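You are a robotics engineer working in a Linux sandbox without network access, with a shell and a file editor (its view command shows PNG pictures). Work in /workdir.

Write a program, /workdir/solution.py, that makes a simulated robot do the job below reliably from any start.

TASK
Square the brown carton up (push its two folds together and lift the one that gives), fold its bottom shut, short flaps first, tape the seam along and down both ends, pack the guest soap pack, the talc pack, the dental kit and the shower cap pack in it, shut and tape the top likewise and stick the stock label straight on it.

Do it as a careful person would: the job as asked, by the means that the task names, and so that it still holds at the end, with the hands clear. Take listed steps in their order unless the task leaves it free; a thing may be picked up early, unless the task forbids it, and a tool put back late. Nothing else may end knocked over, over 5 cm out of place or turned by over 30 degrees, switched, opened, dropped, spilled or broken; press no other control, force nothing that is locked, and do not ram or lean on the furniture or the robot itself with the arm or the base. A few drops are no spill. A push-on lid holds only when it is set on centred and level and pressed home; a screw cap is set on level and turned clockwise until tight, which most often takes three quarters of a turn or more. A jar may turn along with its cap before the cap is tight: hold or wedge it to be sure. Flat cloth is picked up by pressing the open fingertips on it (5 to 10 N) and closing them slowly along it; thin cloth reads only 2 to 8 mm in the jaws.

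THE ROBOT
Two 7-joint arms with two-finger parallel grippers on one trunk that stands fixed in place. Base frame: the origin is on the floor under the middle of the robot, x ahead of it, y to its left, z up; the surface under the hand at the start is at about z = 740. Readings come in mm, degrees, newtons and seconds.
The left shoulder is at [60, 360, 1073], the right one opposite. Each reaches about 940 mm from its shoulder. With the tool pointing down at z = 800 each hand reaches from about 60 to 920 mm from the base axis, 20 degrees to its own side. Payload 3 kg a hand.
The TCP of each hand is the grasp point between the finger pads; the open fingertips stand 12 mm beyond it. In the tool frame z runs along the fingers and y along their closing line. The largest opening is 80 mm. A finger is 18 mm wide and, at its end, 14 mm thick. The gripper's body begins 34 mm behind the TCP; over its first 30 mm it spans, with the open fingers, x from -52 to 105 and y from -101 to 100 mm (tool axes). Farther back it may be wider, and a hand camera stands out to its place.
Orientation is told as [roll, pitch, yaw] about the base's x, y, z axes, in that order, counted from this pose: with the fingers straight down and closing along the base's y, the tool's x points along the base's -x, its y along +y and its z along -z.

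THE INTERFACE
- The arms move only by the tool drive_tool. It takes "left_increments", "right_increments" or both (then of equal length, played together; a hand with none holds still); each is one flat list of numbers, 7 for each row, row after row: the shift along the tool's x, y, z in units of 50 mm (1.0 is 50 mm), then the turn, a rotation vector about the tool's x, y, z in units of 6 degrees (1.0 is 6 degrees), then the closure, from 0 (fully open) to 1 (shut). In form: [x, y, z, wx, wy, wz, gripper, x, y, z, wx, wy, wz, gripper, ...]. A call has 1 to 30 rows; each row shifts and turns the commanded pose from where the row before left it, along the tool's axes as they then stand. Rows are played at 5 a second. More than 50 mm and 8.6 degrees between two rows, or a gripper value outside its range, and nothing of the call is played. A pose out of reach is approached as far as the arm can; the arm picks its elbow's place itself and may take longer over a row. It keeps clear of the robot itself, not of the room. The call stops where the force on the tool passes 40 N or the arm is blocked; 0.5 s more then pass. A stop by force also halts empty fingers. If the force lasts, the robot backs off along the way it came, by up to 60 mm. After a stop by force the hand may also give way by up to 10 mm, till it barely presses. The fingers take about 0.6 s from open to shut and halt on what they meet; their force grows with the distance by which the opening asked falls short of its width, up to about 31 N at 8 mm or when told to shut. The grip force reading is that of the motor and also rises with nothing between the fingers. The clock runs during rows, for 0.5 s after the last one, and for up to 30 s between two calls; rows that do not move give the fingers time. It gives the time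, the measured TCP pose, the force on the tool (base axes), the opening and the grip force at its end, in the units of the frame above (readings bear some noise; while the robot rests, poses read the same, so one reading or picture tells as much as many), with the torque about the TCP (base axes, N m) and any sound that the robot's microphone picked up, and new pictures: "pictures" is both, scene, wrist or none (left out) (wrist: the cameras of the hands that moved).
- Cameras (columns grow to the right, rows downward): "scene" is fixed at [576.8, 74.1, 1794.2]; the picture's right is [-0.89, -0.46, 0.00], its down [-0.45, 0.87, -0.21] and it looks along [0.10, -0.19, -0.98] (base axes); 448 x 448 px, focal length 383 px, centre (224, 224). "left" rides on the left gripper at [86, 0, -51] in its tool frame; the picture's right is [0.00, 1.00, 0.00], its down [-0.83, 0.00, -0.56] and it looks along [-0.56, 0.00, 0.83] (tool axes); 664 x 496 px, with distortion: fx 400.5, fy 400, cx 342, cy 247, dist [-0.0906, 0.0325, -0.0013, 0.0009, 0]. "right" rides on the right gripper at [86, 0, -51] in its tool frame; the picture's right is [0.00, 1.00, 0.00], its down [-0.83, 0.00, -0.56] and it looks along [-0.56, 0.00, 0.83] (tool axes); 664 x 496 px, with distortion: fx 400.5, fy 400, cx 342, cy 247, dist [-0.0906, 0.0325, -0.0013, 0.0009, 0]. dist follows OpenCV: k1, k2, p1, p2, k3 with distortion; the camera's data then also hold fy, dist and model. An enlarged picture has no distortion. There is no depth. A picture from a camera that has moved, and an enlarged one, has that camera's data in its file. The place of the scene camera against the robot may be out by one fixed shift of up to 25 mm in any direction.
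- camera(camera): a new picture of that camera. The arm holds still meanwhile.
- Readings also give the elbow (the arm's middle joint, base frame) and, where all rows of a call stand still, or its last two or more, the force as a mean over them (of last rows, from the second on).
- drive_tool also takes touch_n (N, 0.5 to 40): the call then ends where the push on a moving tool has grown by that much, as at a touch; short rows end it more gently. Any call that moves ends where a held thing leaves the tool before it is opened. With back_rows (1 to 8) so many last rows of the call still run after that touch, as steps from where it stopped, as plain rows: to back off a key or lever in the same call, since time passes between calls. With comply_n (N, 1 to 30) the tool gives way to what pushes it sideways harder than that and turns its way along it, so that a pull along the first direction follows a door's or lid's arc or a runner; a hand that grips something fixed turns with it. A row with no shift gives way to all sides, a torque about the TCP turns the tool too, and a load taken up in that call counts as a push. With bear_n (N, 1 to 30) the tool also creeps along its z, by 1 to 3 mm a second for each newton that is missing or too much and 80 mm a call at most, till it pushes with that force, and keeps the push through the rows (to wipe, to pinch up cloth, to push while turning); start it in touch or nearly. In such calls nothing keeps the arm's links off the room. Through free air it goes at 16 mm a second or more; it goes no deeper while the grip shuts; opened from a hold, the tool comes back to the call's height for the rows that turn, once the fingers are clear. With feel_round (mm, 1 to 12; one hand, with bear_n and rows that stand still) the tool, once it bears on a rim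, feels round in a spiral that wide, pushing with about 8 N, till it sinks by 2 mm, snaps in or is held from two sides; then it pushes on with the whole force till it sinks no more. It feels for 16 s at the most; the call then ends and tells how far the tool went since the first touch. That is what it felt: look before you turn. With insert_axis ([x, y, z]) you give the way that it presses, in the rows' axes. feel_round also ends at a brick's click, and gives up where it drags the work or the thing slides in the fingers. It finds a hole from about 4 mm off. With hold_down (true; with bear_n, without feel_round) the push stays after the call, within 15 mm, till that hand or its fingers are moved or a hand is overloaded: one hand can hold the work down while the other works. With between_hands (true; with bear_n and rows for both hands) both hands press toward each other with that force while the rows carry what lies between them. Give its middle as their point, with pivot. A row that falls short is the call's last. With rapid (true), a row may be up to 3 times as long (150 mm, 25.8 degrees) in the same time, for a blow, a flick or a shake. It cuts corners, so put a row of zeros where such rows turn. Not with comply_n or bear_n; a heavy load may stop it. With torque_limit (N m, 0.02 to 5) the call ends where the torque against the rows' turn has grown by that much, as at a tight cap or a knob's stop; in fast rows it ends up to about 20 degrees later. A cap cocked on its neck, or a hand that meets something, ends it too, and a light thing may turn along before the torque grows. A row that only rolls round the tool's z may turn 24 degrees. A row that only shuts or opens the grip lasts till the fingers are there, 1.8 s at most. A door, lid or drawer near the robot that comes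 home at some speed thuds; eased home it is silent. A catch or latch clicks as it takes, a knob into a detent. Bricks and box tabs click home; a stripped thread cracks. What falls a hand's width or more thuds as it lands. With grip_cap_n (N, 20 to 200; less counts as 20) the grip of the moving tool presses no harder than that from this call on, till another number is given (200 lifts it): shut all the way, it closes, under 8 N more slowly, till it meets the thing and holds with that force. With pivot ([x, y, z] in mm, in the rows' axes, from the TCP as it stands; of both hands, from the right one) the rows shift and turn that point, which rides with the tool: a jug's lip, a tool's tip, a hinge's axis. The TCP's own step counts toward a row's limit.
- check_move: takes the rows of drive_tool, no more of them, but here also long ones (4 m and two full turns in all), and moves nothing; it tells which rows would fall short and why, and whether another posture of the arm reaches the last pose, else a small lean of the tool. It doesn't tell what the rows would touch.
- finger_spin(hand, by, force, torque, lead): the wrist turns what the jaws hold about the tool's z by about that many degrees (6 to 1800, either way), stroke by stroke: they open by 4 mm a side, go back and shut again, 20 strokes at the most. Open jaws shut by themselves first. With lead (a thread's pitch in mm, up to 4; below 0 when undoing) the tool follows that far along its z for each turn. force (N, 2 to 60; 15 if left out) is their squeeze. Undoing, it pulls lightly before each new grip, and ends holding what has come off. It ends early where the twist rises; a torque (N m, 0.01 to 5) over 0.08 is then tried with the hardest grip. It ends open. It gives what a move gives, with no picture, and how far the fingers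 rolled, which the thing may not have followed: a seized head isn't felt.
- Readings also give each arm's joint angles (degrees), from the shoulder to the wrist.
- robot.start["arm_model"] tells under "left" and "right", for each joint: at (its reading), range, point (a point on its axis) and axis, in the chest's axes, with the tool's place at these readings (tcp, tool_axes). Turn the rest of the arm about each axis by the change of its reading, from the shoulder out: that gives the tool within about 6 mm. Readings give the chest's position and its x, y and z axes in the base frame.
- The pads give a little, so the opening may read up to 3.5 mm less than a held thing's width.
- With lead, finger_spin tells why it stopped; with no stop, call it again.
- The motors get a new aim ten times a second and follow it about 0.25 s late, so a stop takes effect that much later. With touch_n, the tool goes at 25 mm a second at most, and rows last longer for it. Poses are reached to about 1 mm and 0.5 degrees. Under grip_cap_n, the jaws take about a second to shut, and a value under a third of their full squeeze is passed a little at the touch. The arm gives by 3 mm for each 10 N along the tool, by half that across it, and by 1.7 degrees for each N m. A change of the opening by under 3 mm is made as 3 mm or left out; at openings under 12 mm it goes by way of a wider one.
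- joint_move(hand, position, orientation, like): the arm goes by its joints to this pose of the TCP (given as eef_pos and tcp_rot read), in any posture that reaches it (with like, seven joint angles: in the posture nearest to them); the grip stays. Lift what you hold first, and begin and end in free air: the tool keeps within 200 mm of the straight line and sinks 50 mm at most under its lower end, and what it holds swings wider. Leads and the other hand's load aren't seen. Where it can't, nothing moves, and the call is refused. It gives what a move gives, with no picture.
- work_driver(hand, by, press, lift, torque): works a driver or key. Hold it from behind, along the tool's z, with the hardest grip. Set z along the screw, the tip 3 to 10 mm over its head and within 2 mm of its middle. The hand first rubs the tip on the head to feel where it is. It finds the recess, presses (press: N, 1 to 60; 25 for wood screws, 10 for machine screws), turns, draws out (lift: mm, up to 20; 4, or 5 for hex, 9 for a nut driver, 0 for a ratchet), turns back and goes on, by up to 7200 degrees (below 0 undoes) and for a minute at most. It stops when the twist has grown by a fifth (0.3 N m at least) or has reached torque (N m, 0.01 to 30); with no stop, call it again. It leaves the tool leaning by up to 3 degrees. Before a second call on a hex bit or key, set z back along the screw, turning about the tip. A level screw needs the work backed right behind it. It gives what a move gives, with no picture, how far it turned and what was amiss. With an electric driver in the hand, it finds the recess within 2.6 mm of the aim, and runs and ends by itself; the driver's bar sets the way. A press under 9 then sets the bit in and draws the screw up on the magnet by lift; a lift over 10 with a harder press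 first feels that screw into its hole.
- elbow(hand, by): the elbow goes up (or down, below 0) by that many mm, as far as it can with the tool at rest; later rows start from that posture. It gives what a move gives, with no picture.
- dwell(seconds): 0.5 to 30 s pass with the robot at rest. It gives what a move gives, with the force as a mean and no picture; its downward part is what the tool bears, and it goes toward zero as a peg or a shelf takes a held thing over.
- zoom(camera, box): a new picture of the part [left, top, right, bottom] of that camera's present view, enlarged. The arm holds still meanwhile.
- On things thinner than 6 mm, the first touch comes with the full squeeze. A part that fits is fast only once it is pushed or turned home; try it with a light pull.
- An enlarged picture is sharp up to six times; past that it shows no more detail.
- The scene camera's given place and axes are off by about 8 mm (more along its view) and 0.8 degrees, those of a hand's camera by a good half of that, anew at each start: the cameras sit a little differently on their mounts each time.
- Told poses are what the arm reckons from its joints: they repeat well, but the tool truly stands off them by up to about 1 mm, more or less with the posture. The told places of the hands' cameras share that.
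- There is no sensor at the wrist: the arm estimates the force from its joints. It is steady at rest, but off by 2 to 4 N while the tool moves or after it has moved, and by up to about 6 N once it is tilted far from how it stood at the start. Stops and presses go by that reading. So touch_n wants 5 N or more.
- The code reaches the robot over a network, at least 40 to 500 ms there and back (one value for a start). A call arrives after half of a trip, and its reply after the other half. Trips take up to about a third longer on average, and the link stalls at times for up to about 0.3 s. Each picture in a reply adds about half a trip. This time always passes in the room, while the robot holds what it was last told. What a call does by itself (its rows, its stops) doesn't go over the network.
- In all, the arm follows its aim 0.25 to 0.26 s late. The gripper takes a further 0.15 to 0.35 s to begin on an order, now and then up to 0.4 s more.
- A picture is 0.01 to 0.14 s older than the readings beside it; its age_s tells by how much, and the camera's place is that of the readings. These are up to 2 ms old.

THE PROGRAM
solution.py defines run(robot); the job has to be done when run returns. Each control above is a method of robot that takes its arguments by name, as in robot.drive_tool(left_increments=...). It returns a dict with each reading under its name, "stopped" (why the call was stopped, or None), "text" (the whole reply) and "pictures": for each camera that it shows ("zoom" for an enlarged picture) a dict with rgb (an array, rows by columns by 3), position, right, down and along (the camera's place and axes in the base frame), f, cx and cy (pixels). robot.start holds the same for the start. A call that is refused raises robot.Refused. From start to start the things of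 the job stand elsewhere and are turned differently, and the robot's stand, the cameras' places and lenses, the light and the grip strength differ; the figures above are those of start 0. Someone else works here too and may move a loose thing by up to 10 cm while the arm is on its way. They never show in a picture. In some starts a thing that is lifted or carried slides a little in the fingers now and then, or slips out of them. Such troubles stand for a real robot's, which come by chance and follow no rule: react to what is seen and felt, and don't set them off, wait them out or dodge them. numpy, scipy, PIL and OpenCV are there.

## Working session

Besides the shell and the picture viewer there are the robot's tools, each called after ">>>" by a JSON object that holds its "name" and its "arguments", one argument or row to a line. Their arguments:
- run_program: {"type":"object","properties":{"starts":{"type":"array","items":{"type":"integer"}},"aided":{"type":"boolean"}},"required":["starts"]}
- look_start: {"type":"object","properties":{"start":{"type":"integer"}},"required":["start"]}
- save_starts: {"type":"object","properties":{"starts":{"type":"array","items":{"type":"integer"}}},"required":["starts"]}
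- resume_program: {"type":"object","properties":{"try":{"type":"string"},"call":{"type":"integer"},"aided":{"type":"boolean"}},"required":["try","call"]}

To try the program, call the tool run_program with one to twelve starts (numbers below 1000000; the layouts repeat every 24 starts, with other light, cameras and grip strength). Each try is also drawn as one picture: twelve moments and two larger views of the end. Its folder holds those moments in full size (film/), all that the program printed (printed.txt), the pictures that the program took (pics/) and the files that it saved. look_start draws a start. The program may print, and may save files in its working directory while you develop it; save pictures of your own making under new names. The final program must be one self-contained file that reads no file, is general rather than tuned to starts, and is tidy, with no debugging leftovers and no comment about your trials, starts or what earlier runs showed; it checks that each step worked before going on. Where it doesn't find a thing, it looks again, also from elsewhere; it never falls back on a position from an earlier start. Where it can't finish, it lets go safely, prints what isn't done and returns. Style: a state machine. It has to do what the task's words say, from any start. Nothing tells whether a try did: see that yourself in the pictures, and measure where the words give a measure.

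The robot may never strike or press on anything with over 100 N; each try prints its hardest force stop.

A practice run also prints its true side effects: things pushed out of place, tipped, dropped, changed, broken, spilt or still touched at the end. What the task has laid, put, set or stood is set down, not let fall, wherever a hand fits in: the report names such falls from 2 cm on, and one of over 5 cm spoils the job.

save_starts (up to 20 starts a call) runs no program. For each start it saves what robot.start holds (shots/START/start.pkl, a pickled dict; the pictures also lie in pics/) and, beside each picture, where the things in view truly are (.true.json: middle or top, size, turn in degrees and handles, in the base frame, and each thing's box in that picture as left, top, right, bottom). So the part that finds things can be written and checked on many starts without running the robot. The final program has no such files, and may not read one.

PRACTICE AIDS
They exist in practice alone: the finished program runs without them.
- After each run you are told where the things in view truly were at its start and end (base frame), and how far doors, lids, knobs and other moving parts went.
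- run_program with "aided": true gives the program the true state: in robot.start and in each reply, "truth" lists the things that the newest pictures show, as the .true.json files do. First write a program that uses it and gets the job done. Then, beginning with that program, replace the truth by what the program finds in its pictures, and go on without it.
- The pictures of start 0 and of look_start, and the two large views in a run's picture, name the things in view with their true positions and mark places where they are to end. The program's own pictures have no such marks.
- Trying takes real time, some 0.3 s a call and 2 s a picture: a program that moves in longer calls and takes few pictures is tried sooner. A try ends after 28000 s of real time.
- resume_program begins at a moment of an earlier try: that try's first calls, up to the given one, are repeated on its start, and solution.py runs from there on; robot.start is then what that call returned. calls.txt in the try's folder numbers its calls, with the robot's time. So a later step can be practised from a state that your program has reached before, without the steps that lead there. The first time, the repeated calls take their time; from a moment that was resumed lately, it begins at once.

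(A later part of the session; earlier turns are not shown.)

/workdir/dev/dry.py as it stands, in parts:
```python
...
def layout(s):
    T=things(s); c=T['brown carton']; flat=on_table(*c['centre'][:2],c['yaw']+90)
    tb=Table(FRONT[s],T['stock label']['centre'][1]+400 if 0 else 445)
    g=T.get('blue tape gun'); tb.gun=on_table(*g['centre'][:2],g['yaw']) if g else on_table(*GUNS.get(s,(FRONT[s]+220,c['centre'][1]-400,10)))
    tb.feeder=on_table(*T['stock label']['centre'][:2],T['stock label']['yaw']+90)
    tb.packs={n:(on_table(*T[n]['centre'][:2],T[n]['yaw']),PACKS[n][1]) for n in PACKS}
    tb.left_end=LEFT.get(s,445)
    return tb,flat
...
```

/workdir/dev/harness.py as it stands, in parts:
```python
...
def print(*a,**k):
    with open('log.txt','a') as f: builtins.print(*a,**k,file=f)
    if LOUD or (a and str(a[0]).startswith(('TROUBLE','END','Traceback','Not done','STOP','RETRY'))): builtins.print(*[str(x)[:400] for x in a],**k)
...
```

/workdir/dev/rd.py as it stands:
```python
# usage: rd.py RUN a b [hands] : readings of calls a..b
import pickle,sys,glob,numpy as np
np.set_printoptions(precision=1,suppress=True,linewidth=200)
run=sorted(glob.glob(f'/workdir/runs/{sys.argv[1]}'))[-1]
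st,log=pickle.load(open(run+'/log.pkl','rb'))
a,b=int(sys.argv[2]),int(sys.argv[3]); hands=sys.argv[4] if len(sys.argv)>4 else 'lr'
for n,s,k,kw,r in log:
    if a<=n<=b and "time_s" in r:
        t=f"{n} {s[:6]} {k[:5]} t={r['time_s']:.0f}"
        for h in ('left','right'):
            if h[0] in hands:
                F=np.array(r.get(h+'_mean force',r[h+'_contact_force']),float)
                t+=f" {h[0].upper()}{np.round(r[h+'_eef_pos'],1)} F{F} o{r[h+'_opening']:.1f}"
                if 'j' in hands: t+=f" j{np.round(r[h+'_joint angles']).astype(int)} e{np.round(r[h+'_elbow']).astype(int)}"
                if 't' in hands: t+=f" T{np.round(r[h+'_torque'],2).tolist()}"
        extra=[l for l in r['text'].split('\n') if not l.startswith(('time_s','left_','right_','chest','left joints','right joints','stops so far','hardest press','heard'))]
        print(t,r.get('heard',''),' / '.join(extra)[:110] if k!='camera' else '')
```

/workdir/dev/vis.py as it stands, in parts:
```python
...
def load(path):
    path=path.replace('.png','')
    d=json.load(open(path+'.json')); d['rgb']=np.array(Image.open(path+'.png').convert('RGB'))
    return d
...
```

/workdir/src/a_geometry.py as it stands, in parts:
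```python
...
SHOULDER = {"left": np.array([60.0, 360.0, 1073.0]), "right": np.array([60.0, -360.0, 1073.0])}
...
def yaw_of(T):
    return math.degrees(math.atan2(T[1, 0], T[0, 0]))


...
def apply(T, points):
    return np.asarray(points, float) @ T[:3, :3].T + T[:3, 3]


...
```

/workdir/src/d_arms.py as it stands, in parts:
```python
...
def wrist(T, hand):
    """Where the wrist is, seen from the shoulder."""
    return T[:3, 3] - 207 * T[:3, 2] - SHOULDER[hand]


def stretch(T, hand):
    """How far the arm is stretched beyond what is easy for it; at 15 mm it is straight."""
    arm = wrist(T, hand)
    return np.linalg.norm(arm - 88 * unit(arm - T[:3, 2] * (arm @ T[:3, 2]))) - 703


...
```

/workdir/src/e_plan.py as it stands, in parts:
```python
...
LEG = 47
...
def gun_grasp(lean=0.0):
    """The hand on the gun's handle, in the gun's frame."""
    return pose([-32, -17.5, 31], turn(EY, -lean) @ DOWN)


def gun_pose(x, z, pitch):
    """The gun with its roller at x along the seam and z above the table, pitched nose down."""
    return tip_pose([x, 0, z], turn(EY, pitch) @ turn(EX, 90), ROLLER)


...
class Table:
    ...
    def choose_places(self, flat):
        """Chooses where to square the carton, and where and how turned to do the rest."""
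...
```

```bash
cd /workdir/dev; cat lay.py | head -40; cat dry.py; python3 - <<'E'
import json,glob
for s in (0,4,16,13,21):
    d=json.load(open(glob.glob(f'/workdir/shots/{s}/pics/*scene.true.json')[0]))
    d=d if isinstance(d,list) else d.get('things',d)
    for t in d:
        if 'leaf' in t['name'] or 'gun' in t['name']: print(s,t)
E
```

```text
import json,glob,numpy as np
def things(s):
    seen={}
    for f in sorted(glob.glob(f'/workdir/shots/{s}/pics/*.true.json')):
        d=json.load(open(f))
        for t in (d if isinstance(d,list) else d.get('things',d)): seen[t['name']]=t
    return seen
if __name__=='__main__':
    for s in range(24):
        T=things(s); o=f'{s:2d}'
        for n in ['brown carton','blue tape gun','label feeder','stock label','guest soap pack','talc pack','dental kit','shower cap pack']:
            t=T.get(n); o+=' | '+('%4d %4d %4d'%(*t['centre'][:2],t['yaw']) if t else ' '*14)
        print(o)
# kinematic dry run of the whole job on the true layouts
import sys,pickle,time,glob,os
from kin import ARM
exec(''.join(open(f).read() for f in sorted(glob.glob('/workdir/src/*.py'))))
from lay import things
import warnings; warnings.simplefilter("ignore")
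np.set_printoptions(precision=0,suppress=True,linewidth=220)
GUNS={18:(824,-655,24),0:(741,-596,-2),1:(634,-586,10),2:(662,-717,29),3:(772,-629,24),5:(673,-612,-2),7:(744,-641,9),8:(736,-637,10),9:(733,-623,10),10:(811,-558,35),11:(684,-636,10),16:(545,-591,10)}
FRONT={0:517,1:420,2:418,3:517,4:367,5:468,6:467,7:518,8:517,9:517,10:517,11:468,12:517,13:420,14:468,15:468,16:320,17:517,18:567,19:418,20:468,21:517,22:468,23:517}
def fk(A,q):
    R=np.eye(3); t=np.zeros(3); P=np.empty((7,3)); X=np.empty((7,3))
    for i in range(7):
        P[i]=R@A.pt[i]+t; X[i]=R@A.ax[i]; a=math.radians(q[i]-A.at[i]); K=A.K[i]
        Q=np.eye(3)+math.sin(a)*K+(1-math.cos(a))*A.K2[i]; R=R@Q; t=P[i]-R@A.pt[i]
    return pose(t,R)@A.T0,P,X
for A in ARM.values():
    A.rng[3,0]=36
    A.K=[np.array([[0,-z,y],[z,0,-x],[-y,x,0]]) for x,y,z in A.ax]; A.K2=[k@k for k in A.K]
def jac(T,P,X): return np.r_[np.cross(X,T[:3,3]-P).T/300,X.T]
def ik(A,q,G,n=8):
    for it in range(n):
        T,P,X=fk(A,q); D=G[:3,:3]@T[:3,:3].T
        e=np.r_[(G[:3,3]-T[:3,3])/300,np.array([D[2,1]-D[1,2],D[0,2]-D[2,0],D[1,0]-D[0,1]])/2]
        if e@e<1e-5: break
        J=jac(T,P,X); w=np.ones(7)
        for _ in range(3):
            dq=np.degrees(w*(J.T@np.linalg.solve((J*w)@J.T+2e-4*np.eye(6),e)))
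            bad=((q+dq<A.rng[:,0])&(q<=A.rng[:,0]+1e-6)|(q+dq>A.rng[:,1])&(q>=A.rng[:,1]-1e-6))&(w>0)
            if not bad.any(): break
            w[bad]=0
        dq*=min(1,15/max(abs(dq).max(),1e-9)); q=np.clip(q+dq,A.rng[:,0],A.rng[:,1])
    T,P,X=fk(A,q)
    return q,T,P,X
def body(T,P):
    pts=[P[0],P[2],P[3],P[4],P[6]+60*-T[:3,2]]
    c=np.vstack([np.linspace(a,b,6) for a,b in zip(pts,pts[1:])]); r=np.r_[np.linspace(100,112,6),[112]*6,np.linspace(112,82,6),np.linspace(78,62,6)]
    hs=apply(T,[[0,y,-60] for y in (-75,-25,25,75)]+[[90,0,-55],[0,0,-120],[0,-40,-10],[0,40,-10]])
    return np.vstack([c,hs]),np.r_[r,[32]*5,55,15,15]
class Fake:
    Refused=RuntimeError
    def __init__(s,st):
        s.q={h:np.array(st[h+'_joint angles']) for h in HANDS}; s.G={h:fk(ARM[h],s.q[h])[0] for h in HANDS}; s.state=''; s.rec=[]; s.open={h:80 for h in HANDS}
        s.B={h:body(*fk(ARM[h],s.q[h])[:2]) for h in HANDS}; s.start={**st,**s.reply()}; s.n=0
    def reply(s):
        r={'stopped':None,'text':'','heard':'rip snap click'}
        for h in HANDS:
            r[h+'_eef_pos']=s.G[h][:3,3]; r[h+'_tcp_rot']=Rotation.from_matrix(s.G[h][:3,:3]@DOWN).as_euler('xyz',degrees=True); r[h+'_contact_force']=np.zeros(3)
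            r[h+'_opening']=s.open[h]; r[h+'_joint angles']=s.q[h]; r[h+'_elbow']=fk(ARM[h],s.q[h])[1][3]
        return r
    def step(s,h,G):
        A=ARM[h]; q0=s.q[h]; q,T,P,X=ik(A,q0,G); s.q[h]=q; s.G[h]=G; s.B[h]=body(T,P)
        (a,ra),(b,rb)=s.B['left'],s.B['right']; D=np.linalg.norm(a[:,None]-b,axis=2)-ra[:,None]-rb; D[24:,24:]=999; d=D.min()
        m=np.minimum(q-A.rng[:,0],A.rng[:,1]-q); g=gap(T,G)
        s.rec.append(dict(state=s.state,n=s.n,h=h,q=q,m=m,err=g[0]+3*g[1],d=d,sv=np.linalg.svd(jac(T,P,X))[1][-1],dq=abs(q-q0).max(),P=P,T=T))
    def drive_tool(s,**kw):
        s.n+=1; R={h:np.array(kw[h+'_increments']).reshape(-1,7) for h in HANDS if h+'_increments' in kw}
        for k in range(len(next(iter(R.values())))):
            for h,rows in R.items():
                row=rows[k]; s.open[h]=80*(1-row[6]) if row[6]<1 else s.held()
                if abs(row[:6]).max()>1e-9: s.step(h,s.G[h]@pose(row[:3]*50,Rotation.from_rotvec(row[3:6]*6,degrees=True).as_matrix()))
        return s.reply()
    def joint_move(s,hand,position,orientation,like):
        s.jm=getattr(s,"jm","")+hand[0]
        G=pose(position,Rotation.from_euler('xyz',orientation,degrees=True).as_matrix()@DOWN); A=ARM[hand]; q=np.array(like,float); T=fk(A,q)[0]
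        for k in range(1,9): q=ik(A,q,blend(T,G,k/8))[0]
        for k in range(30):
            T,P,X=fk(A,q); nv=np.linalg.svd(jac(T,P,X))[2][-1]; q=ik(A,q+np.clip(nv@(like-q),-5,5)*nv,G)[0]
        s.n+=1; s.q[hand]=q; s.step(hand,G); return s.reply()
    def elbow(s,hand,by):
        A=ARM[hand]; q=s.q[hand]; G=s.G[hand]; z=fk(A,q)[1][3,2]+by
        for k in range(60):
            T,P,X=fk(A,q); nv=np.linalg.svd(jac(T,P,X))[2][-1]
            c=[ik(A,q+d*nv,G)[0] for d in (-3,0,3)]; i=np.argmin([abs(fk(A,x)[1][3,2]-z) for x in c]); q=c[i]
            if i==1: break
        s.n+=1; s.q[hand]=q; s.step(hand,G); return s.reply()
    def dwell(s,seconds): return s.reply()
Arms.look=lambda self,*h: []
def fit(views,model,guesses,*a,**o): return guesses[0],1.0
def _press(self,hand,way,toward,force,stiffness,start,end,idle=None):
    self.go({hand:way(start)},step=5); d=end-7; self.go({hand:way(d)},step=5); return d
Arms.press=_press
def layout(s):
    T=things(s); c=T['brown carton']; flat=on_table(*c['centre'][:2],c['yaw']+90)
    tb=Table(FRONT[s],T['stock label']['centre'][1]+400 if 0 else 445)
    g=T.get('blue tape gun'); tb.gun=on_table(*g['centre'][:2],g['yaw']) if g else on_table(*GUNS.get(s,(FRONT[s]+220,c['centre'][1]-400,10)))
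    tb.feeder=on_table(*T['stock label']['centre'][:2],T['stock label']['yaw']+90)
    tb.packs={n:(on_table(*T[n]['centre'][:2],T[n]['yaw']),PACKS[n][1]) for n in PACKS}
    tb.left_end=LEFT.get(s,445)
    return tb,flat
LEFT={}
def dry(s,W=None,first='clear_space',last='done'):
    st=pickle.load(open(f'/workdir/shots/{s}/start.pkl','rb')); F=Fake({k:v for k,v in st.items() if k!='pictures'}); job=Job(F)
    job.table,job.carton=layout(s); job.table.choose_places(job.carton)
    if W is not None: job.table.work_place=on_table(*W)
    name=['']
    def held(): return {'turn_carton':3,'take_gun':22,'tape':22,'put_gun_back':22}.get(F.state) or (job.table.packs[name[0]][1][1]-1.5 if name[0] in job.table.packs else 0)
    F.held=held; tp=job.take_pack
    def take(n,*a): name[0]=n; return tp(n,*a)
    job.take_pack=take; F.moves=''
    for k in ('park','slide'):
        def f(n,k=k,g=getattr(job,k)):
            r=g(n); F.moves+=f' {k[0]}:{n[:3]}' if r else ''; return r
        setattr(job,k,f)
    for k in ('check','confirm','expect'): setattr(job,k,lambda *a,**o: True)
    F.state='survey'
    for p in SURVEY: job.arms.travel(p)
    state=first
    try:
        while state!=last: F.state=state; F.top=not job.bottom_up; k=len(F.rec); state=getattr(job,state)(); [r.update(top=F.top) for r in F.rec[k:]]
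    except Trouble as e: print('TROUBLE',s,F.state,e)
    return job,F
def report(F,lim=8,sv=.07,dist=15):
    out=[]; key=lambda r:(r['state']+('2' if r.get('top') else ''),r['h'])
    G={}
    for r in F.rec: G.setdefault(key(r),[]).append(r)
    for (st,h),rs in G.items():
        o=''; m=np.min([r['m'] for r in rs],axis=0); e=max(r['err'] for r in rs); d=min(r['d'] for r in rs); v=min(r['sv'] for r in rs)
        if e>3: o+=f' E{e:.0f}'
        for j in np.where(m<lim)[0]: o+=f" j{j+1}{'+' if min(rs,key=lambda r:r['m'][j])['q'][j]>ARM[h].rng[j].mean() else '-'}{m[j]:.0f}"
        if v<sv: o+=f' sv{100*v:.0f}'
        if d<dist: o+=f' d{d:.0f}'
        if o: out.append(f'{st[:7]}{st[-1] if st[-1]=="2" else ""}:{h[0].upper()}{o}')
    return ' | '.join(out)
def one(s):
    job,F=dry(s); t=job.table
    return f'{s} Q{t.squaring_place[:2,3]} W{t.work_place[:2,3]}{yaw_of(t.work_place):.0f} '+getattr(F,"jm","")+F.moves+" || "+report(F)
if __name__=='__main__':
    from multiprocessing import Pool
    with Pool(2) as p:
        for o in p.imap(one,list(map(int,sys.argv[1:])) or range(24)): print(o,flush=True)
4 {'name': 'blue tape gun', 'centre': [590.0, -583.0, 769.0], 'size': [307.0, 125.0, 58.0], 'yaw': 3.0, 'tilt': 0, 'foot_top_z': [740.0, 798.0], 'handles': [[497.0, -605.0, 769.0]]}
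```

```bash
cd /workdir/dev; ls ../runs/074_start16/pics | head -20; grep -l leaflet -r /workdir/shots/*/pics/*.true.json | wc -l; grep -h -o '"name": "[^"]*"' /workdir/shots/*/pics/*.true.json | sort | uniq -c; python3 - <<'E'
import cv2,numpy as np,glob
fs=sorted(glob.glob('/workdir/runs/074_start16/pics/*.png'))
ims=[cv2.imread(f) for f in fs if 'scene' not in f][:6]
cv2.imwrite('m1.png',np.vstack([np.hstack(ims[2:4]),np.hstack(ims[4:6])]))
E
```

```text
000_left.json
000_left.png
000_right.json
000_right.png
000_scene.json
000_scene.png
002_left.json
002_left.png
003_right.json
003_right.png
006_left.json
006_left.png
007_right.json
007_right.png
010_left.json
010_left.png
023_left.json
023_left.png
036_left.json
036_left.png
0
     72 "name": "blue tape gun"
    252 "name": "brown carton back bottom flap"
    216 "name": "brown carton back top flap"
    252 "name": "brown carton back wall"
    249 "name": "brown carton front bottom flap"
    243 "name": "brown carton front top flap"
    252 "name": "brown carton inside"
    249 "name": "brown carton left bottom flap"
    237 "name": "brown carton left top flap"
    252 "name": "brown carton left wall"
     21 "name": "brown carton right bottom flap"
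      3 "name": "brown carton right top flap"
      6 "name": "brown carton right wall"
    243 "name": "brown carton"
    252 "name": "dental kit"
    252 "name": "guest soap pack"
    150 "name": "label feeder"
    252 "name": "shower cap pack"
    252 "name": "stock label"
    252 "name": "talc pack"
```

View /workdir/dev/m1.png

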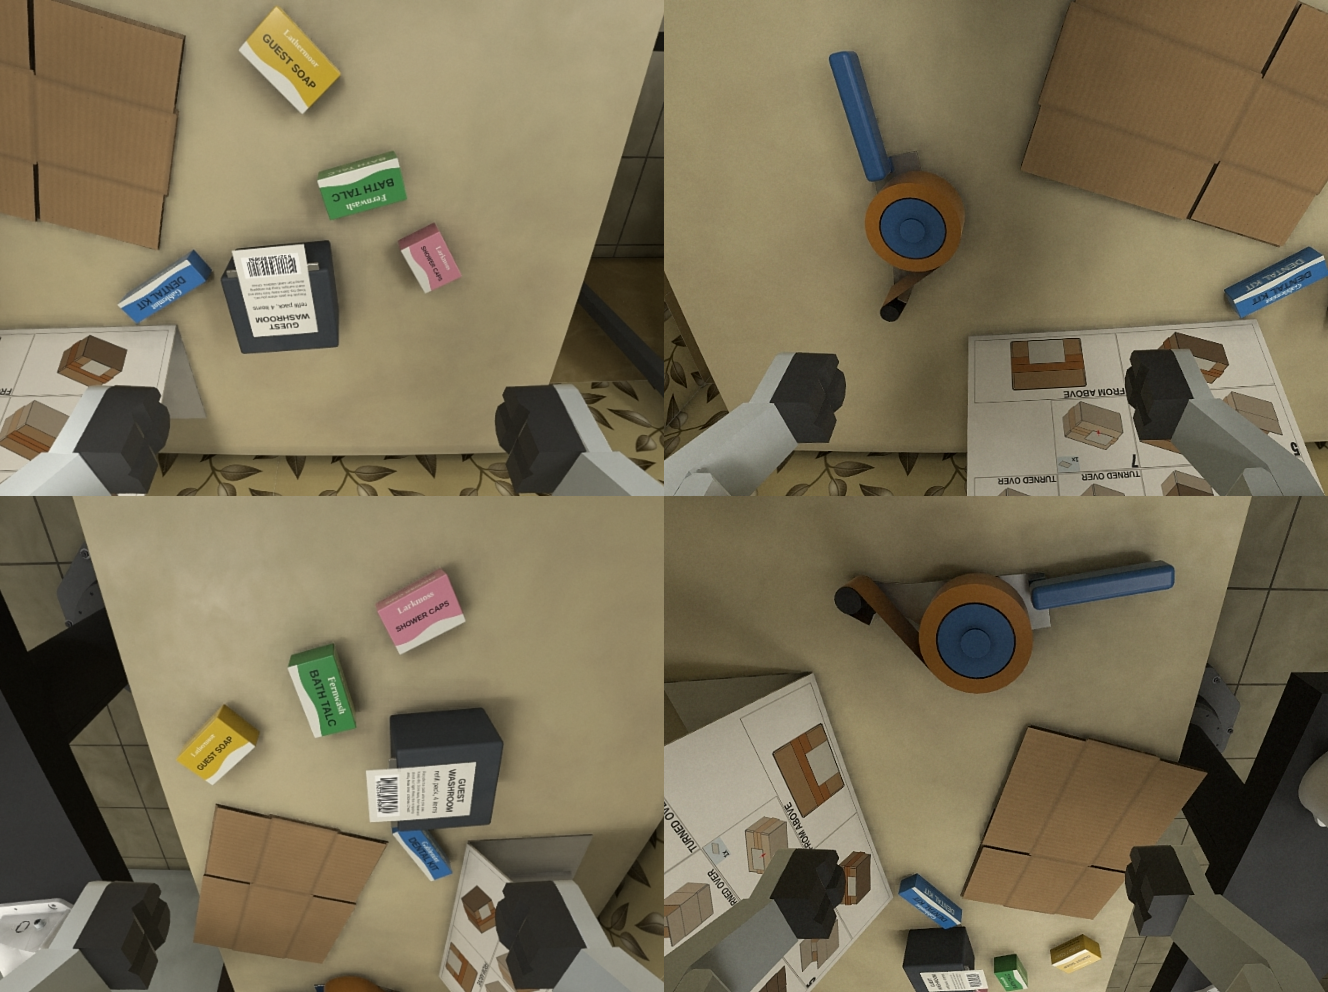

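```bash
cd /workdir/dev; python3 - <<'E'
import json,numpy as np,cv2
np.set_printoptions(precision=2,suppress=True)
def cam(n):
    d=json.load(open(f'/workdir/runs/074_start16/pics/{n}.json')); return d
def ray(d,u,v):
    K=np.array([[d['f'],0,d['cx']],[0,d.get('fy',d['f']),d['cy']],[0,0,1]])
    p=cv2.undistortPoints(np.array([[[u,v]]],float),K,np.array(d['dist']))[0,0]
    r=np.array(d['right'])*p[0]+np.array(d['down'])*p[1]+np.array(d['along']); return np.array(d['position']),r
def hit(d,u,v,z=740):
    o,r=ray(d,u,v); return o+r*(z-o[2])/r[2]
a,b=cam('003_right'),cam('007_right')
print(hit(a,304,337),hit(b,148,179),hit(a,594,320),hit(b,226,407))
n1=np.cross(ray(a,304,337)[1],ray(a,303,495)[1]); n2=np.cross(ray(b,148,179)[1],ray(b,0,262)[1])
d=np.cross(n1,n2); d/=np.linalg.norm(d); print(d, np.degrees(np.arccos(abs(d[2]))))
c=cam('006_left'); print(hit(c,470,347),hit(c,590,339))
E
cat > w.py <<'E'
from dry import *
for s in range(24):
    tb,flat=layout(s); tb.choose_places(flat); p=tb.work_place
    g=p@gun_pose(-135,179-21,33); he=apply(g,[-152,-17.5,29])-SHOULDER['right']
    print(s,tb.front,p[:2,3],round(yaw_of(p)),'handle',np.linalg.norm(he[:2]).round(),'wrist',np.linalg.norm(wrist(p@gun_pose(-135,179-LEG,33)@gun_grasp(),'right')).round(),'gun',tb.gun[:2,3],round(yaw_of(tb.gun)),'stretch',round(stretch(tb.gun@gun_grasp(),'right')),'feeder',tb.feeder[:2,3])
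E
sed -i 's/GUNS={18:/GUNS={21:(724,-722,-1),18:/' dry.py; python3 w.py
```

```text
[ 767.84 -533.29  740.  ] [ 779.34 -519.09  740.  ] [ 740.7  -117.62  740.  ] [762.64 -85.9  740.  ]
[0.44 0.05 0.9 ] 26.385492703632845
[ 753.29 -111.75  740.  ] [937.33 -97.67 740.  ]
0 517 [ 647. -150.] 0 handle 307.0 wrist 334.0 gun [ 741. -596.] -2 stretch -88 feeder [843. 124.]
1 420 [ 580. -160.] 10 handle 213.0 wrist 313.0 gun [ 634. -586.] 10 stretch -183 feeder [745.  50.]
2 418 [ 548. -270.] 10 handle 133.0 wrist 321.0 gun [ 662. -717.] 29 stretch -84 feeder [776. -69.]
3 517 [ 647. -150.] 0 handle 307.0 wrist 334.0 gun [ 772. -629.] 24 stretch -33 feeder [856. 104.]
4 367 [ 507. -190.] 20 handle 115.0 wrist 306.0 gun [ 590. -583.] 3 stretch -227 feeder [719. -51.]
5 468 [ 618. -190.] 0 handle 259.0 wrist 309.0 gun [ 673. -612.] -2 stretch -143 feeder [839.  35.]
6 467 [ 617. -150.] 0 handle 286.0 wrist 305.0 gun [ 701. -497.] 4 stretch -153 feeder [818.  93.]
7 518 [ 638. -160.] 0 handle 294.0 wrist 326.0 gun [ 744. -641.] 9 stretch -62 feeder [845.   0.]
8 517 [ 637. -160.] 0 handle 293.0 wrist 325.0 gun [ 736. -637.] 10 stretch -70 feeder [845.   0.]
9 517 [ 647. -150.] 0 handle 307.0 wrist 334.0 gun [ 733. -623.] 10 stretch -79 feeder [877.  26.]
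10 517 [ 647. -160.] 0 handle 300.0 wrist 334.0 gun [ 811. -558.] 35 stretch -14 feeder [864.  -8.]
11 468 [ 598. -180.] 5 handle 230.0 wrist 310.0 gun [ 684. -636.] 10 stretch -117 feeder [795.   0.]
12 517 [ 627. -190.] 0 handle 266.0 wrist 317.0 gun [ 737. -659.] 10 stretch -60 feeder [838. -17.]
13 420 [ 570. -200.] 10 handle 181.0 wrist 312.0 gun [ 640. -609.] 10 stretch -168 feeder [768.  42.]
14 468 [ 618. -200.] 0 handle 252.0 wrist 310.0 gun [ 688. -559.] 10 stretch -144 feeder [801.  35.]
15 468 [ 618. -150.] 0 handle 287.0 wrist 306.0 gun [ 688. -714.] 10 stretch -76 feeder [818.  18.]
16 320 [ 510. -180.] 20 handle 122.0 wrist 305.0 gun [ 545. -591.] 10 stretch -258 feeder [648.  53.]
17 517 [ 637. -160.] 5 handle 273.0 wrist 345.0 gun [ 737. -625.] 10 stretch -74 feeder [845.   0.]
18 567 [ 677. -160.] -5 handle 345.0 wrist 347.0 gun [ 824. -655.] 24 stretch 25 feeder [903. -31.]
19 418 [ 568. -200.] 10 handle 179.0 wrist 310.0 gun [ 638. -594.] 10 stretch -176 feeder [754.  28.]
20 468 [ 608. -210.] 5 handle 221.0 wrist 325.0 gun [ 646. -539.] 8 stretch -190 feeder [729.  99.]
21 517 [ 637. -170.] 0 handle 286.0 wrist 325.0 gun [ 724. -722.] -1 stretch -47 feeder [871. -49.]
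22 468 [ 618. -150.] 0 handle 287.0 wrist 306.0 gun [ 684. -486.] 10 stretch -169 feeder [795. 150.]
23 517 [ 647. -150.] 0 handle 307.0 wrist 334.0 gun [ 737. -525.] 10 stretch -108 feeder [845. 100.]
```

```bash
cd /workdir/runs; for s in 21 2 20; do echo == $s; head -1 074_start$s/log.txt | cut -c1-250;  tail -5 074_start$s/log.txt | cut -c1-260; done; cd ../dev; python3 rd.py 074_start21 133 137 rj; python3 rd.py 074_start2 150 175 r | tail -8; python3 rd.py 074_start20 206 215 lj
```

```text
== 21
[survey 0]    front 520.0 left 348.0 Q [ 660. -170.] W [ 640. -160.] 0; brown  [ 1.5 -1.9] -0.7 blue t [ 65.7 -12.3] 129.8 stock  [ 8.8 -3.6] -1.6 talc p [ 2.7 -2.3] 0.5 guest  [ 3.5 -3.7] 2.4 shower [ 2.3 -3.1] 1.5 dental [ 2.5 -2.8] 0.3
[fold_long 114]  C [ 638. -160.] -0 s=0.50 e=[ 3.4 -1.2] -0.1 W=88 B[87 . -0 0] T[0 . 0 0] t90
[take_gun 133]
    #136 R p=[ 739. -705.  904.] e=[0. 0. 0.] F=[ 0.4 -1.9 -0.8] o=55.9  right hand out of reach, approached as far as the arm can: row 2 (row 2: the arm is stretched; short by 21.0 mm and 1.0 degrees)TROUBLE a hand cannot reach its place ['g:1418', 'take_gun:
END 136 311.6
W=88.3 B[90 . 90 90] T[. 0 0 1] t90
== 2
[survey 0]    front 418.0 left 345.0 Q [ 548. -270.] W [ 548. -270.] 10; brown  [0.  0.5] 0.5 blue t [2.5 2.5] 0.4 stock  [ 2.6 -0.6] -0.3 talc p [ 0.8 -1.1] -0.5 guest  [-0.  -0.7] -0.5 shower [ 0.5 -0.3] -0.6 dental [-1.2 -0.5] 0.2
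    #142 R p=[ 291. -319. 1022.] e=[ 1.3 -1.   2.4] F=[ 5.   1.1 -2.8] o=23.8  the right upper arm leant on something, up to 9 N
    #143 R p=[ 292. -319. 1022.] e=[ 0.4 -1.2  2.2] F=[ 1.2  1.4 -4.3] o=23.8  the right upper arm leant on something, up to 6 N[put_gun_back 155]
    #156 R p=[ 643. -746.  798.] e=[0. 0. 0.] F=[1.  0.6 1.4] o=0.0  stopped in row 23 (right hand): the held thing left the tool; the commanded pose is now the measured oneTROUBLE stopped in row 23 (right hand): the held thing left the tool; the commanded pos
END 156 358.7
W=88.4 B[90 90 90 90] T[0 . 1 .] t90
== 20
[survey 0]    front 418.0 left 492.0 Q [ 528. -150.] W [ 608. -210.] 5; brown  [-4.3 -4.3] -0.4 blue t [-1.  -2.2] -1.9 stock  [-0.7 -1.3] 0.8 talc p [-1.6 -1.9] -0.4 guest  [-2.  -1.7] 0.0 shower [-1.5 -0.8] 0.4 dental [-1.3 -0.7] -0.9
[splay 199]  C [ 607. -212.] -0 s=0.63 e=[ 0.2 -3.7] 0.7 W=89.3 B[90 . . .] T[0 -0 -36 -37] t90
[pack 206]  C [ 607. -214.] -0 s=0.61 e=[ 0.1 -2.2] 0.6 W=89.3 B[90 . . .] T[-37 -37 -36 -37] t90
TROUBLE the talc pack is not in the fingers ['g:1418', 'pack:971', 'take_pack:911']
END 215 490.4
W=89.3 B[. 90 . .] T[-37 -37 -36 -37] t90
133 fold_l drive t=307 R[ 636.9 -489.4 1056.6] F[ 1.1 -1.1 -0.7] o64.0 j[-38   9  27 110  -5  62 -99] e[ 180 -407 1373]  
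134 take_g drive t=310 R[ 726.3 -696.2  920.9] F[-0.6 -2.2 -0.2] o80.1 j[ -40   60   24   49  -15   86 -151] e[ 321 -532 1166]  
136 take_g drive t=312 R[ 739.  -704.9  904.1] F[ 0.4 -1.9 -0.8] o55.9 j[ -34   72   20   28  -14   94 -152] e[ 345 -518 1099]  right hand out of reach, approached as far as the arm can: row 2 (row 2: the arm is stretched; short by 21.0 m
150 tape drive t=343 R[ 326.7 -311.6 1017.4] F[-3.7  2.3 -9.2] o21.8  
151 tape drive t=345 R[ 337.1 -309.5 1024. ] F[-3.8  1.3 -8.2] o21.8  
152 tape drive t=347 R[ 346.8 -307.7 1030.4] F[-5.9  1.5 -7.4] o21.8 snap 
153 tape drive t=349 R[ 322.6 -312.1 1029.5] F[ 0.1  2.5 -7.1] o21.8  
154 tape drive t=351 R[ 322.8 -312.3 1029.8] F[-1.3  3.  -7.5] o21.8  
155 tape drive t=353 R[ 421.4 -454.4 1184.8] F[-1.   3.  -7.1] o21.8  
156 put_gu drive t=359 R[ 643.1 -746.4  798.1] F[1.  0.6 1.4] o0.0  stopped in row 23 (right hand): the held thing left the tool; the commanded pose is now the measured one
206 splay drive t=477 L[608.3 -75.6 992.9] F[-2.   0.8 -0.4] o56.2 j[ -3  34  45  98 -12  46 -48] e[ 287  312 1303]  
207 pack drive t=479 L[ 607.7   -5.8 1055.5] F[-1.4 -1.3 -0.4] o80.0 j[ -9  23  47 100  -9  58 -52] e[ 244  330 1341]  
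210 pack drive t=481 L[ 607.5   -6.  1055.8] F[-1.9 -0.6 -0.1] o80.0 j[ -9  23  47 100  -9  58 -52] e[ 244  329 1341]  
211 pack drive t=485 L[512.8 340.1 882.9] F[-1.8 -1.5  1.6] o80.0 j[-38   4  42 148 -54  29 -69] e[ 162  370 1383]  
213 pack drive t=486 L[513.  338.6 802.1] F[-1.7 -1.5 -0.9] o72.2 j[-35  22  36 142 -79  32 -48] e[ 236  422 1341]  
214 pack drive t=488 L[513.1 338.8 772.3] F[-2.  -1.   0.1] o72.2 j[-32  28  33 140 -86  33 -43] e[ 259  432 1321]  
215 pack drive t=490 L[512.9 338.8 771.9] F[-2.6 -0.9 -0.3] o0.0 j[-32  28  33 140 -85  33 -43] e[ 260  433 1321]  
```

```bash
cd /workdir/dev; python3 - <<'E'
import cv2,numpy as np,glob
fs=['../runs/074_start18/pics/003_right.png','../runs/074_start18/pics/007_right.png']
for s in (21,20):
    f=sorted(glob.glob(f'/workdir/runs/074_start{s}/pics/*t.png'),key=lambda f:int(f.split('/')[-1].split('_')[0]))[-1]; fs.append(f)
print(fs)
ims=[cv2.imread(f) for f in fs]
cv2.imwrite('m1.png',np.vstack([np.hstack(ims[:2]),np.hstack(ims[2:4])]))
E
```

```text
['../runs/074_start18/pics/003_right.png', '../runs/074_start18/pics/007_right.png', '/workdir/runs/074_start21/pics/168_right.png', '/workdir/runs/074_start20/pics/251_left.png']
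```

View /workdir/dev/m1.png

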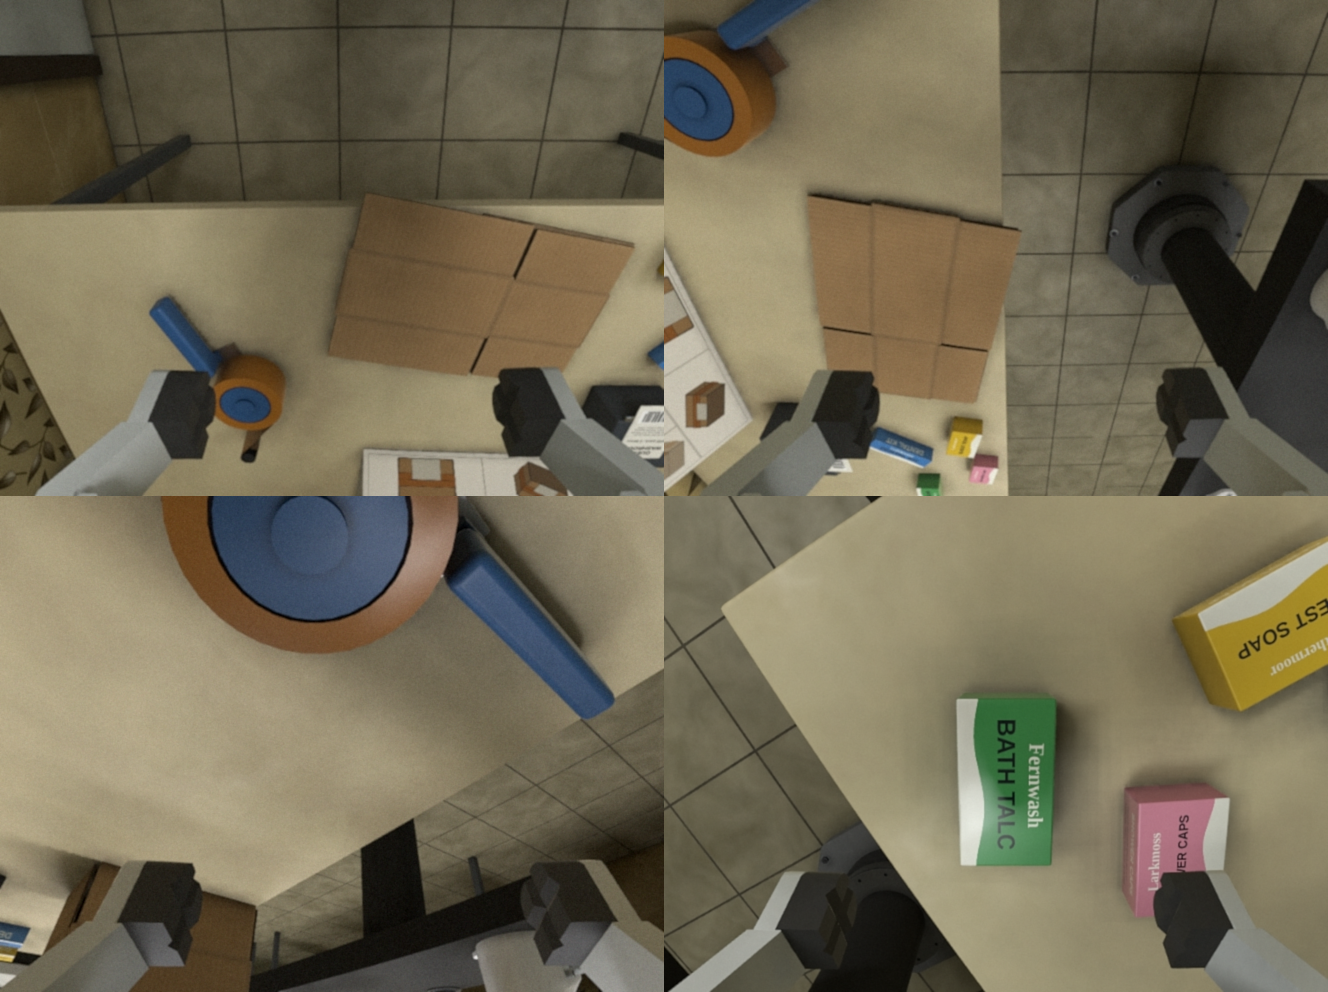

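```bash
cd /workdir/dev; python3 rd.py 074_start18 49 59 lrj | cut -c1-260; cat off.py; cat ../runs/074_start18/calls.txt | tail -3 | cut -c1-200
```

```text
49 drag drive t=100 L[ 710.3   42.1 1055.6] F[1.2 0.3 0.1] o79.9 j[ 21  32   3  76   9  70 -82] e[ 279  271 1298] R[ 686.7 -190.1  860.2] F[ 1.5 -0.6 -1.4] o79.9 j[ 19  33  -4 104   4  43 -78] e[ 289 -287 1294]  
50 drag drive t=104 L[ 688.4    0.8 1055.9] F[0.9 0.8 0.1] o79.9 j[ 26  30   3  80  10  65 -66] e[ 265  258 1306] R[ 687.4 -410.3 1055.6] F[ 2.3  0.2 -2.1] o79.9 j[  -2   16   -6  100   14   66 -104] e[ 224 -374 1355]  
53 square drive t=107 L[695.6  -3.8 874.3] F[-0.2 -0.7 -0.3] o43.9 j[ 31  46  -2  80   2  55 -62] e[ 304  215 1235] R[ 686.4 -410.7  874.7] F[ 2.  -0.1 -0.7] o43.9 j[  9  29 -13 110  -2  41 -89] e[ 283 -343 1311]  
54 square drive t=109 L[696.   -3.7 774.1] F[ 0.3  0.  -0.3] o43.9 j[ 31  56  -1  77   1  47 -62] e[ 326  204 1182] R[ 686.4 -411.4  775.4] F[ 0.5 -0.3 -0.4] o43.9 j[  7  40 -11 108  -2  32 -88] e[ 327 -342 1261]  
55 square drive t=110 L[696.2  -3.7 753.8] F[ 1.6  1.6 -0.1] o43.9 j[ 31  58  -1  76   1  46 -62] e[ 330  202 1169] R[ 686.3 -411.7  755.6] F[ 2.4  0.3 -1.3] o43.9 j[  7  43 -11 107  -2  30 -88] e[ 335 -342 1249]  
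56 square drive t=113 L[698.2 -15.4 753.7] F[ 0.2 20.9  2.8] o44.2 j[ 31  60  -1  72   1  48 -61] e[ 330  197 1159] R[ 686.6 -400.4  755.5] F[  3.4 -21.4  -0.8] o43.9 j[  9  43 -12 107   0  30 -88] e[ 334 -332 1248]  
57 square drive t=117 L[696.8 -10.  754.2] F[ 1.3 10.9 -0.8] o43.9 j[ 27  57   3  79   8  40 -69] e[ 335  217 1175] R[ 687.5 -390.7  819.3] F[  1.8 -11.   -0.2] o43.9 j[ 11  35 -13 109  -2  36 -87] e[ 307 -332 1285]  
58 square drive t=120 L[699.7   4.8 756. ] F[ 1.6  1.3 -1.7] o43.9 j[ 12  57  18  86  18  31 -86] e[ 356  274 1181] R[ 690.7 -359.7  886.2] F[ 1.5  1.4 -1.7] o43.9 j[  8  28  -8 110   3  43 -90] e[ 278 -341 1315]  stopped in row 9 (right hand): the force on th
import sys,pickle,time,glob,os,json
exec(''.join(open(f).read() for f in sorted(glob.glob('/workdir/src/[a-f]_*.py'))))
from vis import tile, save, load
np.set_printoptions(precision=2,suppress=True,linewidth=200)
def pics(run):
    d=sorted(glob.glob(f'/workdir/runs/{run}*'))[-1]
    return {os.path.basename(f)[:-4]:f for f in sorted(glob.glob(d+'/pics/*.png'))}
def state(run,call=None):
    d=sorted(glob.glob(f'/workdir/runs/{run}*'))[-1]
    fs=sorted(glob.glob(d+'/state_*.pkl'),key=lambda f:int(f.split('_')[-1][:-4]))
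    return pickle.load(open(fs[-1] if call is None else d+f'/state_{call}.pkl','rb'))[1]
def draw(im,view,model,frame,col=(0,255,0),open_top=False):
    for _,c in model:
        for p in view.project(apply(frame,outline(view,c,frame,open_top).points)): cv2.circle(im,(int(round(p[0])),int(round(p[1]))),1,col,-1)
57 117.0 s drive_tool
58 119.5 s drive_tool
59 119.8 s camera
```

View /workdir/runs/074_start18/film.png

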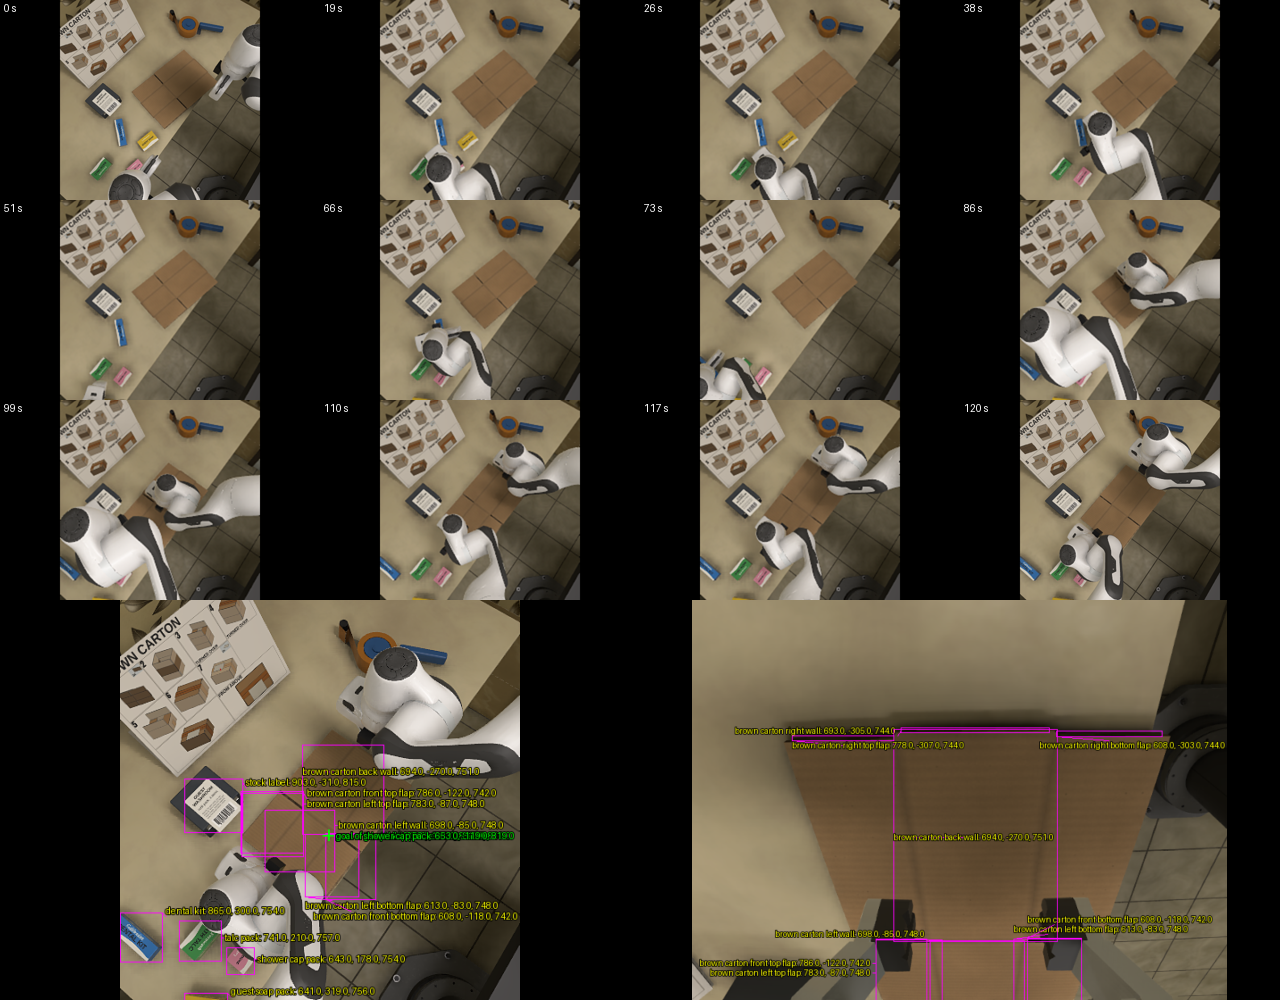

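```bash
cd /workdir/dev; python3 - <<'E'
import pickle,numpy as np,glob
np.set_printoptions(precision=0,suppress=True,linewidth=200)
for d in sorted(glob.glob('/workdir/runs/07*/log.pkl'))+sorted(glob.glob('/workdir/runs/06[5-9]*/log.pkl')):
    st,log=pickle.load(open(d,'rb'))
    L=[r for n,s,k,kw,r in log if s=='square']
    if len(L)>=6:
        F=lambda r,h: np.array(r.get(h+'_mean force',r[h+'_contact_force']),float)
        print(d.split('/')[3],' | '.join(f"L{F(r,'left')} R{F(r,'right')}" for r in L[3:7]), np.array(L[4]['left_eef_pos'])-L[4]['right_eef_pos'])
E
python3 - <<'E'
import pickle
st,log=pickle.load(open('/workdir/runs/074_start18/log.pkl','rb'))
for n,s,k,kw,r in log:
    if n in(57,58): print(r['text'][-700:]); print(r['left_torque'],r['right_torque'])
import cv2,numpy as np,glob
fs=sorted(glob.glob('/workdir/runs/074_start18/film/*.png'))[-3:]
cv2.imwrite('/workdir/dev/m1.png',np.hstack([cv2.resize(cv2.imread(f)[40:380,130:430],None,fx=1.5,fy=1.5,interpolation=cv2.INTER_CUBIC) for f in fs]))
E
```

```text
071_start22 L[-3. 26.  4.] R[ -0. -26.   1.] | L[-0.  6. -4.] R[ 1. -6. -1.] | L[ 0.  3. -5.] R[ 0. -2.  0.] | L[-0.  6. -3.] R[ 1. -9.  1.] [ -4. 374. -64.]
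074_start13 L[-5. 27.  8.] R[  3. -28.  -0.] | L[-1.  7. -2.] R[ 2. -5.  0.] | L[ 0.  3. -2.] R[ 0. -3. -0.] | L[2. 7. 1.] R[ 1. -7.  2.] [-16. 374. -64.]
074_start16 L[-2. 28.  6.] R[  0. -28.   1.] | L[-0.  6. -0.] R[ 1. -6.  1.] | L[ 0. -1. -0.] R[-0. -1. -0.] | L[-1.  5.  2.] R[ 0. -8.  3.] [  2. 373. -64.]
074_start18 L[ 0. 21.  3.] R[  3. -21.  -1.] | L[ 1. 11. -1.] R[  2. -11.  -0.] | L[ 2.  1. -2.] R[ 2.  1. -2.] [  9. 381. -65.]
074_start2 L[-1. 26.  8.] R[ -1. -27.   1.] | L[ 1.  5. -2.] R[-1. -6.  0.] | L[ 1. -1. -1.] R[-1. -3.  1.] | L[0. 3. 0.] R[-1. -5.  3.] [  7. 374. -64.]
074_start20 L[-4. 28.  4.] R[ -1. -28.   0.] | L[-1.  8. -3.] R[-1. -6.  0.] | L[-1.  2. -3.] R[ 0. -2. -0.] | L[-1.  7. -2.] R[ -1. -10.   2.] [ 18. 373. -63.]
074_start21 L[-5. 24.  1.] R[  1. -26.  -1.] | L[-3.  6. -1.] R[ 1. -7.  0.] | L[-3.  4. -2.] R[ 0. -4.  0.] | L[-3.  8.  1.] R[ 2. -8.  2.] [  5. 375. -64.]
074_start4 L[-4. 31.  8.] R[ -2. -31.   1.] | L[-1.  6. -0.] R[-1. -8.  0.] | L[-0.  1. -1.] R[-1. -1. -1.] | L[ 0.  8. -0.] R[ -1. -12.   2.] [ -7. 373. -64.]
074_start8 L[-3. 24.  5.] R[  4. -25.  -1.] | L[-1.  5. -2.] R[-1. -7. -0.] | L[-1.  2. -2.] R[ 1. -4. -0.] | L[-2.  6. -0.] R[ 1. -8.  4.] [  2. 375. -64.]
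-0.06]
left_opening: 43.9
left_grip_force: 0.0
left_joint angles: [26.7, 57.2, 3.1, 79.3, 7.5, 39.9, -68.7]
left_elbow: [335.0, 217.0, 1174.9]
right_eef_pos: [687.5, -390.7, 819.3]
right_tcp_rot: [0.0, 8.3, 88.6]
right_contact_force: [1.8, -10.7, 0.2]
right_mean force: [1.76, -10.96, -0.17]
right_torque: [-0.07, 0.22, -0.05]
right_opening: 43.9
right_grip_force: 0.0
right_joint angles: [10.6, 35.3, -12.6, 109.3, -1.7, 36.3, -86.9]
right_elbow: [306.9, -332.0, 1284.9]
left joints allow a turn about the tool's z of: [160.0, -210.0]
right joints allow a turn about the tool's z of: [240.0, -150.0]
chest position: [0.0, -0.0, 1072.9]
chest axes: [[1.0, 0.0, 0.0], [0.0, 1.0, 0.0], [0.0, 0.0, 1.0]]
[-0.04, 0.19, -0.06] [-0.07, 0.22, -0.05]
86.2]
right_tcp_rot: [-0.6, 1.8, 88.4]
right_contact_force: [1.5, 1.4, -1.7]
right_torque: [-0.19, 0.2, -0.02]
right_opening: 43.9
right_grip_force: 0.0
right_joint angles: [8.1, 27.5, -8.3, 109.6, 2.9, 42.7, -89.7]
right_elbow: [277.8, -341.0, 1315.0]
left joints allow a turn about the tool's z of: [160.0, -220.0]
right joints allow a turn about the tool's z of: [240.0, -150.0]
chest position: [-0.1, 0.3, 1072.9]
chest axes: [[1.0, 0.0001, 0.0001], [-0.0001, 1.0, -0.0003], [-0.0001, 0.0003, 1.0]]
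stops so far: 1, the hardest at 48 N
stopped in row 9 (right hand): the force on the tool passed its limit at 48 N (the readings are from after the stop); the commanded pose is now the measured one
[-0.38, 0.36, -0.19] [-0.19, 0.2, -0.02]
```

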